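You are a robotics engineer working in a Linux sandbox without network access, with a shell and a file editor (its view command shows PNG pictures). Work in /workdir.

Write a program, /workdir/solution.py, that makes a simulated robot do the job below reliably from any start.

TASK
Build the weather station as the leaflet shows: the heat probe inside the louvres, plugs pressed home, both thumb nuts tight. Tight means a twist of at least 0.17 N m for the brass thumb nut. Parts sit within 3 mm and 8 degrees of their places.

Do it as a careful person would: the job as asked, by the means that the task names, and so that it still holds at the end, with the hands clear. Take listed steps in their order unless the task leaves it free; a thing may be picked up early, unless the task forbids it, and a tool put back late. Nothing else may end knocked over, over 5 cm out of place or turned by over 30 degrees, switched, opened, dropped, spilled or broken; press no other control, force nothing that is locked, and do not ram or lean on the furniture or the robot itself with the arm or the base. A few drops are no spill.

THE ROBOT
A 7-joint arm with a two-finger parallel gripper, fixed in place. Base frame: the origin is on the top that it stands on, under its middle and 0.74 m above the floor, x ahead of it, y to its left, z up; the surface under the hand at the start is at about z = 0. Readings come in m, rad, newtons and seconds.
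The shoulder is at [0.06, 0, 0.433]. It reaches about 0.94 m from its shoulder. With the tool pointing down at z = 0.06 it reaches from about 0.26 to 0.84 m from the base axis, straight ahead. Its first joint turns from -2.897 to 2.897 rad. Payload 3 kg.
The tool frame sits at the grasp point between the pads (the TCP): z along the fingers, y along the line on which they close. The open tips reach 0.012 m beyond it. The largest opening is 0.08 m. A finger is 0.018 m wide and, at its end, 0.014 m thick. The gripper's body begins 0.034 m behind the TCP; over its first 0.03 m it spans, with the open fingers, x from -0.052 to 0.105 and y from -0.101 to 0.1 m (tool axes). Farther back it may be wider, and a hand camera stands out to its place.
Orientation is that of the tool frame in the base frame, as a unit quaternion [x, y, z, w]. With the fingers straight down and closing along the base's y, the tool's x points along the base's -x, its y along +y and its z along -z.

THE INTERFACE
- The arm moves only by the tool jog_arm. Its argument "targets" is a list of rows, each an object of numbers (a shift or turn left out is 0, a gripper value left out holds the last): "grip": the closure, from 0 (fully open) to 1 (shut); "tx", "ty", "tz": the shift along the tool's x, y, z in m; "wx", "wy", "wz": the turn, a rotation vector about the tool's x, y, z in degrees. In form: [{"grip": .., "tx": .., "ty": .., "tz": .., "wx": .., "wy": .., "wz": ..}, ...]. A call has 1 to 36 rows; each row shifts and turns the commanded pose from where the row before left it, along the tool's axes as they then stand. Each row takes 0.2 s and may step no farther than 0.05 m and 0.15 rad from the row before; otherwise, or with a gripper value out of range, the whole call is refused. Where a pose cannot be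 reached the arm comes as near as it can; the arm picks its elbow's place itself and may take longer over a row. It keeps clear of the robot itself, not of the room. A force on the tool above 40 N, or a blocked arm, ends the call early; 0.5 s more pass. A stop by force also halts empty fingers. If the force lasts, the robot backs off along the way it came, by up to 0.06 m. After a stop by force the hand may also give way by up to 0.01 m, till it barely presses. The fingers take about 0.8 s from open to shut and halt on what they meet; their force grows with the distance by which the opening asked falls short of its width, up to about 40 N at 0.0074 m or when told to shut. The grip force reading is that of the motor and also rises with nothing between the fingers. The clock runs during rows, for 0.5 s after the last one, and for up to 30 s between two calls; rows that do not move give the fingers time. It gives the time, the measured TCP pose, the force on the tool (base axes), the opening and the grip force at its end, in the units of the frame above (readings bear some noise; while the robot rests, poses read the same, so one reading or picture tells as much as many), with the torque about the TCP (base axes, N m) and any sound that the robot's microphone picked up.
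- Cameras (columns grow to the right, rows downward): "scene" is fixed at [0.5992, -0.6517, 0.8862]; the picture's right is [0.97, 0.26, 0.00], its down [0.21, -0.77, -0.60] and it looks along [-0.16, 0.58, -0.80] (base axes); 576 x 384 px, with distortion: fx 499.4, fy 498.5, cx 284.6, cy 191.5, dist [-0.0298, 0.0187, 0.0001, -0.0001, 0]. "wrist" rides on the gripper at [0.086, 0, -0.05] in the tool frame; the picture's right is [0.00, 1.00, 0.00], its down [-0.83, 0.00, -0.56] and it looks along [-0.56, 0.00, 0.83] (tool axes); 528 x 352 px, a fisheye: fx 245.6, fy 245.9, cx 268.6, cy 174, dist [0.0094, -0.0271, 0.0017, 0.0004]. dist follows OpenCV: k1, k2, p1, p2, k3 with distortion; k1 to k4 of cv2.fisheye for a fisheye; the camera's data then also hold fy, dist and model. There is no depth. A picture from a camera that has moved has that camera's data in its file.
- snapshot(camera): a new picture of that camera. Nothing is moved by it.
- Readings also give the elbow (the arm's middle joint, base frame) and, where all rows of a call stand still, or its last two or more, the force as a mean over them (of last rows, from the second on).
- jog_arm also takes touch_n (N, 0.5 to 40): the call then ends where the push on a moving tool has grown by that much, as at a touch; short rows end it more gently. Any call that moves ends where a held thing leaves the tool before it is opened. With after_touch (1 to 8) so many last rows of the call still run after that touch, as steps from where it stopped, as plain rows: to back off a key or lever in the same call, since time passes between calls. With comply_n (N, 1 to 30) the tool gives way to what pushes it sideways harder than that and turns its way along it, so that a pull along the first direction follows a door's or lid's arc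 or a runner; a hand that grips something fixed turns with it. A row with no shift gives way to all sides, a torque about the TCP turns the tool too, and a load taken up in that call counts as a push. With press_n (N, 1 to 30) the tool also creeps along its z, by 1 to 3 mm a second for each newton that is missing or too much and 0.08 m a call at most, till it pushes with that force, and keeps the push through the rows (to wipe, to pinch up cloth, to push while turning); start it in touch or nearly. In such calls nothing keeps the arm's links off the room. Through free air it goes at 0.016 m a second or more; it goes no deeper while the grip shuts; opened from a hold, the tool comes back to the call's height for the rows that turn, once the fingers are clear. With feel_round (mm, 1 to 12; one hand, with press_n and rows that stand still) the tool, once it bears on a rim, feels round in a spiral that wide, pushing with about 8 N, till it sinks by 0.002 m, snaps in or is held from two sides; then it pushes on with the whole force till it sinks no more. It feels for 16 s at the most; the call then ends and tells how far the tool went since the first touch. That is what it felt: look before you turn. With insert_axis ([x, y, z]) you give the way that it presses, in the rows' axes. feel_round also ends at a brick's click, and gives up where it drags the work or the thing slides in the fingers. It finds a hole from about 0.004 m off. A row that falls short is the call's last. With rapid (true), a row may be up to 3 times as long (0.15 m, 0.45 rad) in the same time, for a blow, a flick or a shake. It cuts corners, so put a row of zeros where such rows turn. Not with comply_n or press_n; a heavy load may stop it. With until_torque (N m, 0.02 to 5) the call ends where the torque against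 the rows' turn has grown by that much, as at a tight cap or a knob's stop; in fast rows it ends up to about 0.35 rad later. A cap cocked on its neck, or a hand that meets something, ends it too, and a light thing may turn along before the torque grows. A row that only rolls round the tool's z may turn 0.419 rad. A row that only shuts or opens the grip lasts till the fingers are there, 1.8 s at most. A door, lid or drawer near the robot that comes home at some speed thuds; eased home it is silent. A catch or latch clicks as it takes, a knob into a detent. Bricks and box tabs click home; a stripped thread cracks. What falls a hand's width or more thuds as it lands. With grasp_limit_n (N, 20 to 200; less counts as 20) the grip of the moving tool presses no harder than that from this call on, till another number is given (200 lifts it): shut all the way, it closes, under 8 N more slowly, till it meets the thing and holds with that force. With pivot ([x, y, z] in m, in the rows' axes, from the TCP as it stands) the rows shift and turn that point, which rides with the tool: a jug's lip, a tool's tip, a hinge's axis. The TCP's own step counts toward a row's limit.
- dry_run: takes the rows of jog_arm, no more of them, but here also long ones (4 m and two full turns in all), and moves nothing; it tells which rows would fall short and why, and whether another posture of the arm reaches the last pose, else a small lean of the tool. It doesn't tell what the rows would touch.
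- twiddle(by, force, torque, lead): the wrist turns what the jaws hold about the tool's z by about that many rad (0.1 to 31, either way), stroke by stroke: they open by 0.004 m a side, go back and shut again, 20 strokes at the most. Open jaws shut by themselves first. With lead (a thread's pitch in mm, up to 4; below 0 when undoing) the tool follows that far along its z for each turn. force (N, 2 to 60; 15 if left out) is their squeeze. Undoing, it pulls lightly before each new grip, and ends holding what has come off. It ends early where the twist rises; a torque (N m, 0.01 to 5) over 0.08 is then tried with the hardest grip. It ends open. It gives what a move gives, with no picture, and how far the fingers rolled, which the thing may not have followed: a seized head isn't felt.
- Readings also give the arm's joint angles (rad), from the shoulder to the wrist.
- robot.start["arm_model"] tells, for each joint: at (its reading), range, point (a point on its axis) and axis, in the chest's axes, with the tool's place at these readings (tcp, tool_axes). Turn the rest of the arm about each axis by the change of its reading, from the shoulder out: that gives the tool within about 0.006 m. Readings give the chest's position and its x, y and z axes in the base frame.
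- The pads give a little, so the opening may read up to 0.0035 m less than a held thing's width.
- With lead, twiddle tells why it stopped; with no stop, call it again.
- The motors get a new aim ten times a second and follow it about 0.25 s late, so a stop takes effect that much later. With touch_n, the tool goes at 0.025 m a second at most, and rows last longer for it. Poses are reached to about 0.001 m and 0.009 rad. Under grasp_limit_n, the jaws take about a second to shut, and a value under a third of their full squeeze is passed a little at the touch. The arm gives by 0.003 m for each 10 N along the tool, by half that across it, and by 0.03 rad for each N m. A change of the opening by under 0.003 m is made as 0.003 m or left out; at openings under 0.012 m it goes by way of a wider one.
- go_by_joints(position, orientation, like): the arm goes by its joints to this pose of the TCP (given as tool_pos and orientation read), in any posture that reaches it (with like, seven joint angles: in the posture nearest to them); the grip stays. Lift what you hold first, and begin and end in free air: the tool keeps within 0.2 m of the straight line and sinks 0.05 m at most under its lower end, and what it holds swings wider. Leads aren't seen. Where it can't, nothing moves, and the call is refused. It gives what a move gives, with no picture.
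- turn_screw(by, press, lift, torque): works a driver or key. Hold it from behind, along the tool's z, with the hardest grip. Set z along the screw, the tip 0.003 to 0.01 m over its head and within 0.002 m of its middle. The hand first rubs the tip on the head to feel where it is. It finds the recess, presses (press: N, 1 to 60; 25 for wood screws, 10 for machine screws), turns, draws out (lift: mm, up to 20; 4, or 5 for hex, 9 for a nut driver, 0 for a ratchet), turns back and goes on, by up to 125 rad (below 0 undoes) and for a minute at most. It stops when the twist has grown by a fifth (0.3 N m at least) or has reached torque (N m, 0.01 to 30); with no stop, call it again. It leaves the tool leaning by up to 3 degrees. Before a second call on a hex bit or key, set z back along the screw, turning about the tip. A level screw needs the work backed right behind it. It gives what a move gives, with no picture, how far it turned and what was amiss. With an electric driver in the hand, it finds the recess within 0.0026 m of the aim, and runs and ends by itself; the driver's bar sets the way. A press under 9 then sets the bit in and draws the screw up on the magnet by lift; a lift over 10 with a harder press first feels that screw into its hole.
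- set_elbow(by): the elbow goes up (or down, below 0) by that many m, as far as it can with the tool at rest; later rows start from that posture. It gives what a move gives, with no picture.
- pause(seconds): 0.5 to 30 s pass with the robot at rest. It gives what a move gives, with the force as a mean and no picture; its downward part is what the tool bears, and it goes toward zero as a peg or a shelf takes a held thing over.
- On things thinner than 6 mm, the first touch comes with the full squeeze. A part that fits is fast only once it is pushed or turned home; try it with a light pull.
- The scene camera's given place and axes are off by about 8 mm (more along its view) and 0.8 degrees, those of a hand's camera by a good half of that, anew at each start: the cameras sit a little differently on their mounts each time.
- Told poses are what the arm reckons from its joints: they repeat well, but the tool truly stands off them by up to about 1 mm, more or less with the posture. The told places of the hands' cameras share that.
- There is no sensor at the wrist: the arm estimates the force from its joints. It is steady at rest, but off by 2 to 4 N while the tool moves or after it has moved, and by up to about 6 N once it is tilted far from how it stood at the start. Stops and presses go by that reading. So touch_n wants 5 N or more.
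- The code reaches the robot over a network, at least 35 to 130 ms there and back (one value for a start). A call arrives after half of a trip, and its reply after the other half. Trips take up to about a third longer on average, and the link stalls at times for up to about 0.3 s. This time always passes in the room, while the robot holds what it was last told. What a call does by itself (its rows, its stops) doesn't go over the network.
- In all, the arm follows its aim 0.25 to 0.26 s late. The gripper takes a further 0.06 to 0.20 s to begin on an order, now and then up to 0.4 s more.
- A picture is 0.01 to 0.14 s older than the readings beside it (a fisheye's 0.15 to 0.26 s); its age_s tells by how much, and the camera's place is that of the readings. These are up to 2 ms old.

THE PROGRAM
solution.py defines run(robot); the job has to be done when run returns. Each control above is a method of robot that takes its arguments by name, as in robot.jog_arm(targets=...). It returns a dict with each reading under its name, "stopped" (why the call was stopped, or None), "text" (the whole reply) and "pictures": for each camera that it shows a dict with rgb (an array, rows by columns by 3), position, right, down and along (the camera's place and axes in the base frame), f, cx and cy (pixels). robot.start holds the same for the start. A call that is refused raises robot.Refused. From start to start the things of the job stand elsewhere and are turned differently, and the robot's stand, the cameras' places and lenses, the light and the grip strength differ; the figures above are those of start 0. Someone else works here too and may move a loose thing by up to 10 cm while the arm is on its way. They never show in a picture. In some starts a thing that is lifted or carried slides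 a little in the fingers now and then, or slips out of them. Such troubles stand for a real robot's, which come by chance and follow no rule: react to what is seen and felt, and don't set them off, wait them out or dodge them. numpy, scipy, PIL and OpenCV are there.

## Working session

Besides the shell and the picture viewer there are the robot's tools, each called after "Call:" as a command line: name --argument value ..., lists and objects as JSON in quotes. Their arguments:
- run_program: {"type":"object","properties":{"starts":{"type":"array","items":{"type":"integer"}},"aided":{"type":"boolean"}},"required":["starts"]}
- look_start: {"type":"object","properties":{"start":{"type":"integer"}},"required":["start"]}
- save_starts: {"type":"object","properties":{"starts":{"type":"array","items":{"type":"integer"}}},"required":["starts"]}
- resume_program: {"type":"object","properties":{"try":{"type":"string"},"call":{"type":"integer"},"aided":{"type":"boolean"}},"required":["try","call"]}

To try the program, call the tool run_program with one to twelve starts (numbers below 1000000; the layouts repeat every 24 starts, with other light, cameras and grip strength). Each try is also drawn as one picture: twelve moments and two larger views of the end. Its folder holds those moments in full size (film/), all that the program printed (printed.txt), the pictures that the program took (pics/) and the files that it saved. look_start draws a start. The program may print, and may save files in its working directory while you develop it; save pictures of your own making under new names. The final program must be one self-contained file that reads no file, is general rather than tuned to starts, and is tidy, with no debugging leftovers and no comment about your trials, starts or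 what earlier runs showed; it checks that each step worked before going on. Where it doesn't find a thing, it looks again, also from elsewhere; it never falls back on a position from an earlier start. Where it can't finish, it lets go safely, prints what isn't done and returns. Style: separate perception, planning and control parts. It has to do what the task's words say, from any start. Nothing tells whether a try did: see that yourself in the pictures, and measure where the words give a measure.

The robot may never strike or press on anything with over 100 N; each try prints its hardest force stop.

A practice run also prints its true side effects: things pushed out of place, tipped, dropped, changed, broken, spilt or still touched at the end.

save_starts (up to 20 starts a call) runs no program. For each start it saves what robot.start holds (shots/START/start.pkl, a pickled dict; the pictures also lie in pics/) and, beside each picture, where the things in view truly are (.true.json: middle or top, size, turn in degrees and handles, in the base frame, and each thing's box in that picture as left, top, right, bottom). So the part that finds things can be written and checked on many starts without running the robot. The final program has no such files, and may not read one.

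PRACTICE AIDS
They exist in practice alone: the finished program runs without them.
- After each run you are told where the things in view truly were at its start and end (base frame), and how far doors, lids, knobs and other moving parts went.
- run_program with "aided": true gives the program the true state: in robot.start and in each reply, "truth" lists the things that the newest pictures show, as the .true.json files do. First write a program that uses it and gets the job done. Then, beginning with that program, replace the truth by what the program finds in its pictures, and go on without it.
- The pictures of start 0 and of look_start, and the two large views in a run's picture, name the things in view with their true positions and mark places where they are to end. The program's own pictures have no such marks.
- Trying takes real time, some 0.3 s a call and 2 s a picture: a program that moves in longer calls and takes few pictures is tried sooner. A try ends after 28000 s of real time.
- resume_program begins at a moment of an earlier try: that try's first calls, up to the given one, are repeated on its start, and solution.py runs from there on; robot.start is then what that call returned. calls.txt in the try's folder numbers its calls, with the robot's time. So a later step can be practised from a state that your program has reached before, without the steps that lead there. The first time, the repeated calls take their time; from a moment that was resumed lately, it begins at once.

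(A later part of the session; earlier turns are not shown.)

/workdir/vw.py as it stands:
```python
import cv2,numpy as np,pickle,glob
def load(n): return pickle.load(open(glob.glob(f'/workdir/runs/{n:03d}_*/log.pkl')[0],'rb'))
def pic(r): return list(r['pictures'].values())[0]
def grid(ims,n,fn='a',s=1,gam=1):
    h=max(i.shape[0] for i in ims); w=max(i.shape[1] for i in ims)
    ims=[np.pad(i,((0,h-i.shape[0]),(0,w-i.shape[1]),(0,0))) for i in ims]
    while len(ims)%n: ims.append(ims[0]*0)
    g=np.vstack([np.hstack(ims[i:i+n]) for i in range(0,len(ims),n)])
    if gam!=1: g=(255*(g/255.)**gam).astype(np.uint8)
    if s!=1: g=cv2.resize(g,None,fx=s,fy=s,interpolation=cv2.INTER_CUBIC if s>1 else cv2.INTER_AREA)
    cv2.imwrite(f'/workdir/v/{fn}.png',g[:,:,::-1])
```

```bash
cd /workdir; ls runs; grep -v show runs/009*/printed.txt | tail -n +3 | sed 's/tool_pos=//;s/ft_force=//;s/finger_gap=//;s/gripper_force=//;s/stopped=//;s/time_s=//' | cut -c1-170 | head -42
```

```text
003_start25
004_start22
005_start22
006_start31
008_start42
009_start42
smoke sniffer [ 0.548 -0.306  0.028] 60.6 [0.5472, -0.3061, 0.0281] [-2.4, 0.7, 3.3] 0.0368 0.1 None
   62.6 [0.5484, -0.3043, 0.0283] [-1.3, 1.7, 3.1] 0.0179 42.2 None
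   66.8 [0.5481, -0.3063, 0.2811] [-1.4, -0.4, -1.5] 0.0178 42.6 None
STOP stopped in row 8: the force on the tool changed by as much as was asked; the commanded pose now lies on the row's line, as far along as the tool got
   95.5 [0.5487, -0.3066, 0.0285] [-0.1, -1.0, 0.5] 0.0178 41.5 stopped in row 8: the force on the tool changed by as much as was asked; the commanded pose now lies on th
heat probe [ 0.509 -0.233  0.047] 105.7 [0.5094, -0.2329, 0.0472] [-0.3, -1.0, -1.1] 0.0318 0.0 None
   107.7 [0.5095, -0.2328, 0.0471] [-0.1, -0.2, -0.5] 0.0132 42.0 None
   111.9 [0.5096, -0.2332, 0.2803] [-2.1, 1.0, -1.3] 0.0131 42.2 None
   140.8 [0.509, -0.2339, 0.0478] [-0.6, 1.6, 2.5] 0.0131 42.0 None
logger board [ 0.569 -0.18   0.027] 151.7 [0.5694, -0.1805, 0.0267] [0.0, 0.1, 0.9] 0.0461 0.1 None
   153.8 [0.5688, -0.1798, 0.0271] [-0.8, -0.6, -1.5] 0.0266 41.9 None
   158.1 [0.5695, -0.1799, 0.28] [-1.5, 0.5, -2.1] 0.0266 42.0 None
   186.5 [0.5692, -0.1794, 0.0276] [-0.2, 0.6, 1.3] 0.0266 42.7 None
purple cell pack [ 0.33  -0.197  0.02 ] 197.0 [0.3303, -0.1971, 0.0206] [-0.7, 0.4, 0.0] 0.0457 0.0 None
   199.0 [0.3302, -0.1971, 0.0205] [-0.7, 0.8, 0.3] 0.0274 42.1 None
   203.4 [0.3302, -0.1972, 0.2798] [-1.4, 0.0, -1.3] 0.0274 42.0 None
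STOP stopped in row 8: the force on the tool changed by as much as was asked; the commanded pose now lies on the row's line, as far along as the tool got
   232.9 [0.3308, -0.1955, 0.0226] [-0.1, 0.7, 1.1] 0.0274 42.1 stopped in row 8: the force on the tool changed by as much as was asked; the commanded pose now lies on th
STOP stopped in row 6: the force on the tool passed its limit at 40 N (the readings are from after the stop); the commanded pose is now the measured one
STOP stopped in row 1: the force on the tool passed its limit at 40 N (the readings are from after the stop); the commanded pose is now the measured one
radio module [ 0.598 -0.134  0.024] 245.2 [0.5993, -0.1328, 0.035] [-1.4, 0.8, 5.2] 0.0364 0.2 stopped in row 1: the force on the tool passed its limit at 40 N (the readi
   247.3 [0.5987, -0.134, 0.0316] [-5.1, 3.2, 20.9] 0.0157 41.8 None
   251.7 [0.5988, -0.1345, 0.2794] [-0.8, -0.2, -1.3] 0.0157 41.7 None
STOP stopped in row 8: the force on the tool changed by as much as was asked; the commanded pose now lies on the row's line, as far along as the tool got
   282.4 [0.5995, -0.1334, 0.0325] [0.8, 1.5, 2.2] 0.0157 42.2 stopped in row 8: the force on the tool changed by as much as was asked; the commanded pose now lies on the
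screen louvre [0.408 0.112 0.021] 294.4 [0.4082, 0.1122, 0.0216] [-1.9, -0.7, -0.7] 0.0737 0.1 None
   296.7 [0.4082, 0.1123, 0.0216] [-1.2, -1.0, -0.7] 0.055 42.1 None
   301.1 [0.4081, 0.1129, 0.2805] [-0.1, -0.2, -0.2] 0.055 42.2 None
STOP stopped in row 8: the force on the tool changed by as much as was asked; the commanded pose now lies on the row's line, as far along as the tool got
   330.4 [0.408, 0.1123, 0.0261] [-1.7, 0.4, 0.4] 0.0547 40.9 stopped in row 8: the force on the tool changed by as much as was asked; the commanded pose now lies on the 
screen roof [0.513 0.073 0.021] 341.8 [0.5137, 0.0726, 0.0214] [-0.9, -0.7, 0.6] 0.0737 0.0 None
   344.4 [0.5132, 0.0731, 0.0212] [0.4, -0.2, -0.1] 0.0551 42.2 None
   348.9 [0.5125, 0.073, 0.2792] [-0.5, 0.6, -1.4] 0.0551 42.5 None
STOP stopped in row 8: the force on the tool changed by as much as was asked; the commanded pose now lies on the row's line, as far along as the tool got
   379.4 [0.5132, 0.0726, 0.0214] [-1.6, 0.7, 2.2] 0.0551 41.0 stopped in row 8: the force on the tool changed by as much as was asked; the commanded pose now lies on the
brass thumb nut [ 0.414 -0.298  0.014] 392.2 [0.4139, -0.2981, 0.0142] [-1.9, 0.1, -0.8] 0.0431 0.0 None
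   394.6 [0.4139, -0.2979, 0.0141] [-2.1, 0.1, -0.8] 0.0241 42.0 None
   399.0 [0.4141, -0.2976, 0.2806] [-1.5, 0.7, -1.6] 0.0241 42.0 None
STOP stopped in row 8: the force on the tool changed by as much as was asked; the commanded pose now lies on the row's line, as far along as the tool got
   428.2 [0.4136, -0.2987, 0.0162] [-1.4, 1.2, 1.8] 0.0238 42.1 stopped in row 8: the force on the tool changed by as much as was asked; the commanded pose now lies on th
solar panel [ 0.686 -0.197  0.046] 439.9 [0.686, -0.1973, 0.0456] [-1.2, -0.2, 1.2] 0.0697 0.1 None
   442.4 [0.686, -0.1974, 0.0457] [-1.2, 0.6, 2.1] 0.0514 42.3 None
```

```bash
cd /workdir; cat > t.py <<'E'
from vw import *
import sys
L=load(9)
def row(n,big=False):
    r=[pic(x)['rgb'] for x in L if x['tag']==n+':show']; w=[pic(x)['rgb'] for x in L if x['tag']==n+':held'][0]
    if big: r=[cv2.resize(i[50:330,130:450],None,fx=1.15,fy=1.15,interpolation=cv2.INTER_CUBIC) for i in r]; w=cv2.resize(w[112:352,130:405],None,fx=1.34,fy=1.34,interpolation=cv2.INTER_CUBIC)
    else: r=[cv2.resize(i[110:290,210:390],None,fx=2,fy=2,interpolation=cv2.INTER_CUBIC) for i in r]; w=cv2.resize(w[205:325,208:328],None,fx=3,fy=3,interpolation=cv2.INTER_CUBIC)
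    return [i[::-1,::-1] for i in r+[w]]
grid(sum([row(n) for n in('smoke sniffer','radio module','brass thumb nut','purple cell pack')],[]),5,'a',gam=0.7)
grid(sum([row(n,1) for n in('heat probe','stub aerial','logger board','screen louvre')],[]),5,'b',gam=0.7)
grid(sum([row(n,1) for n in('screen roof','solar panel','cross arm','wind vane','cup wheel')],[]),5,'c',gam=0.7)
E
python3 t.py
```

```text
(no output)
```

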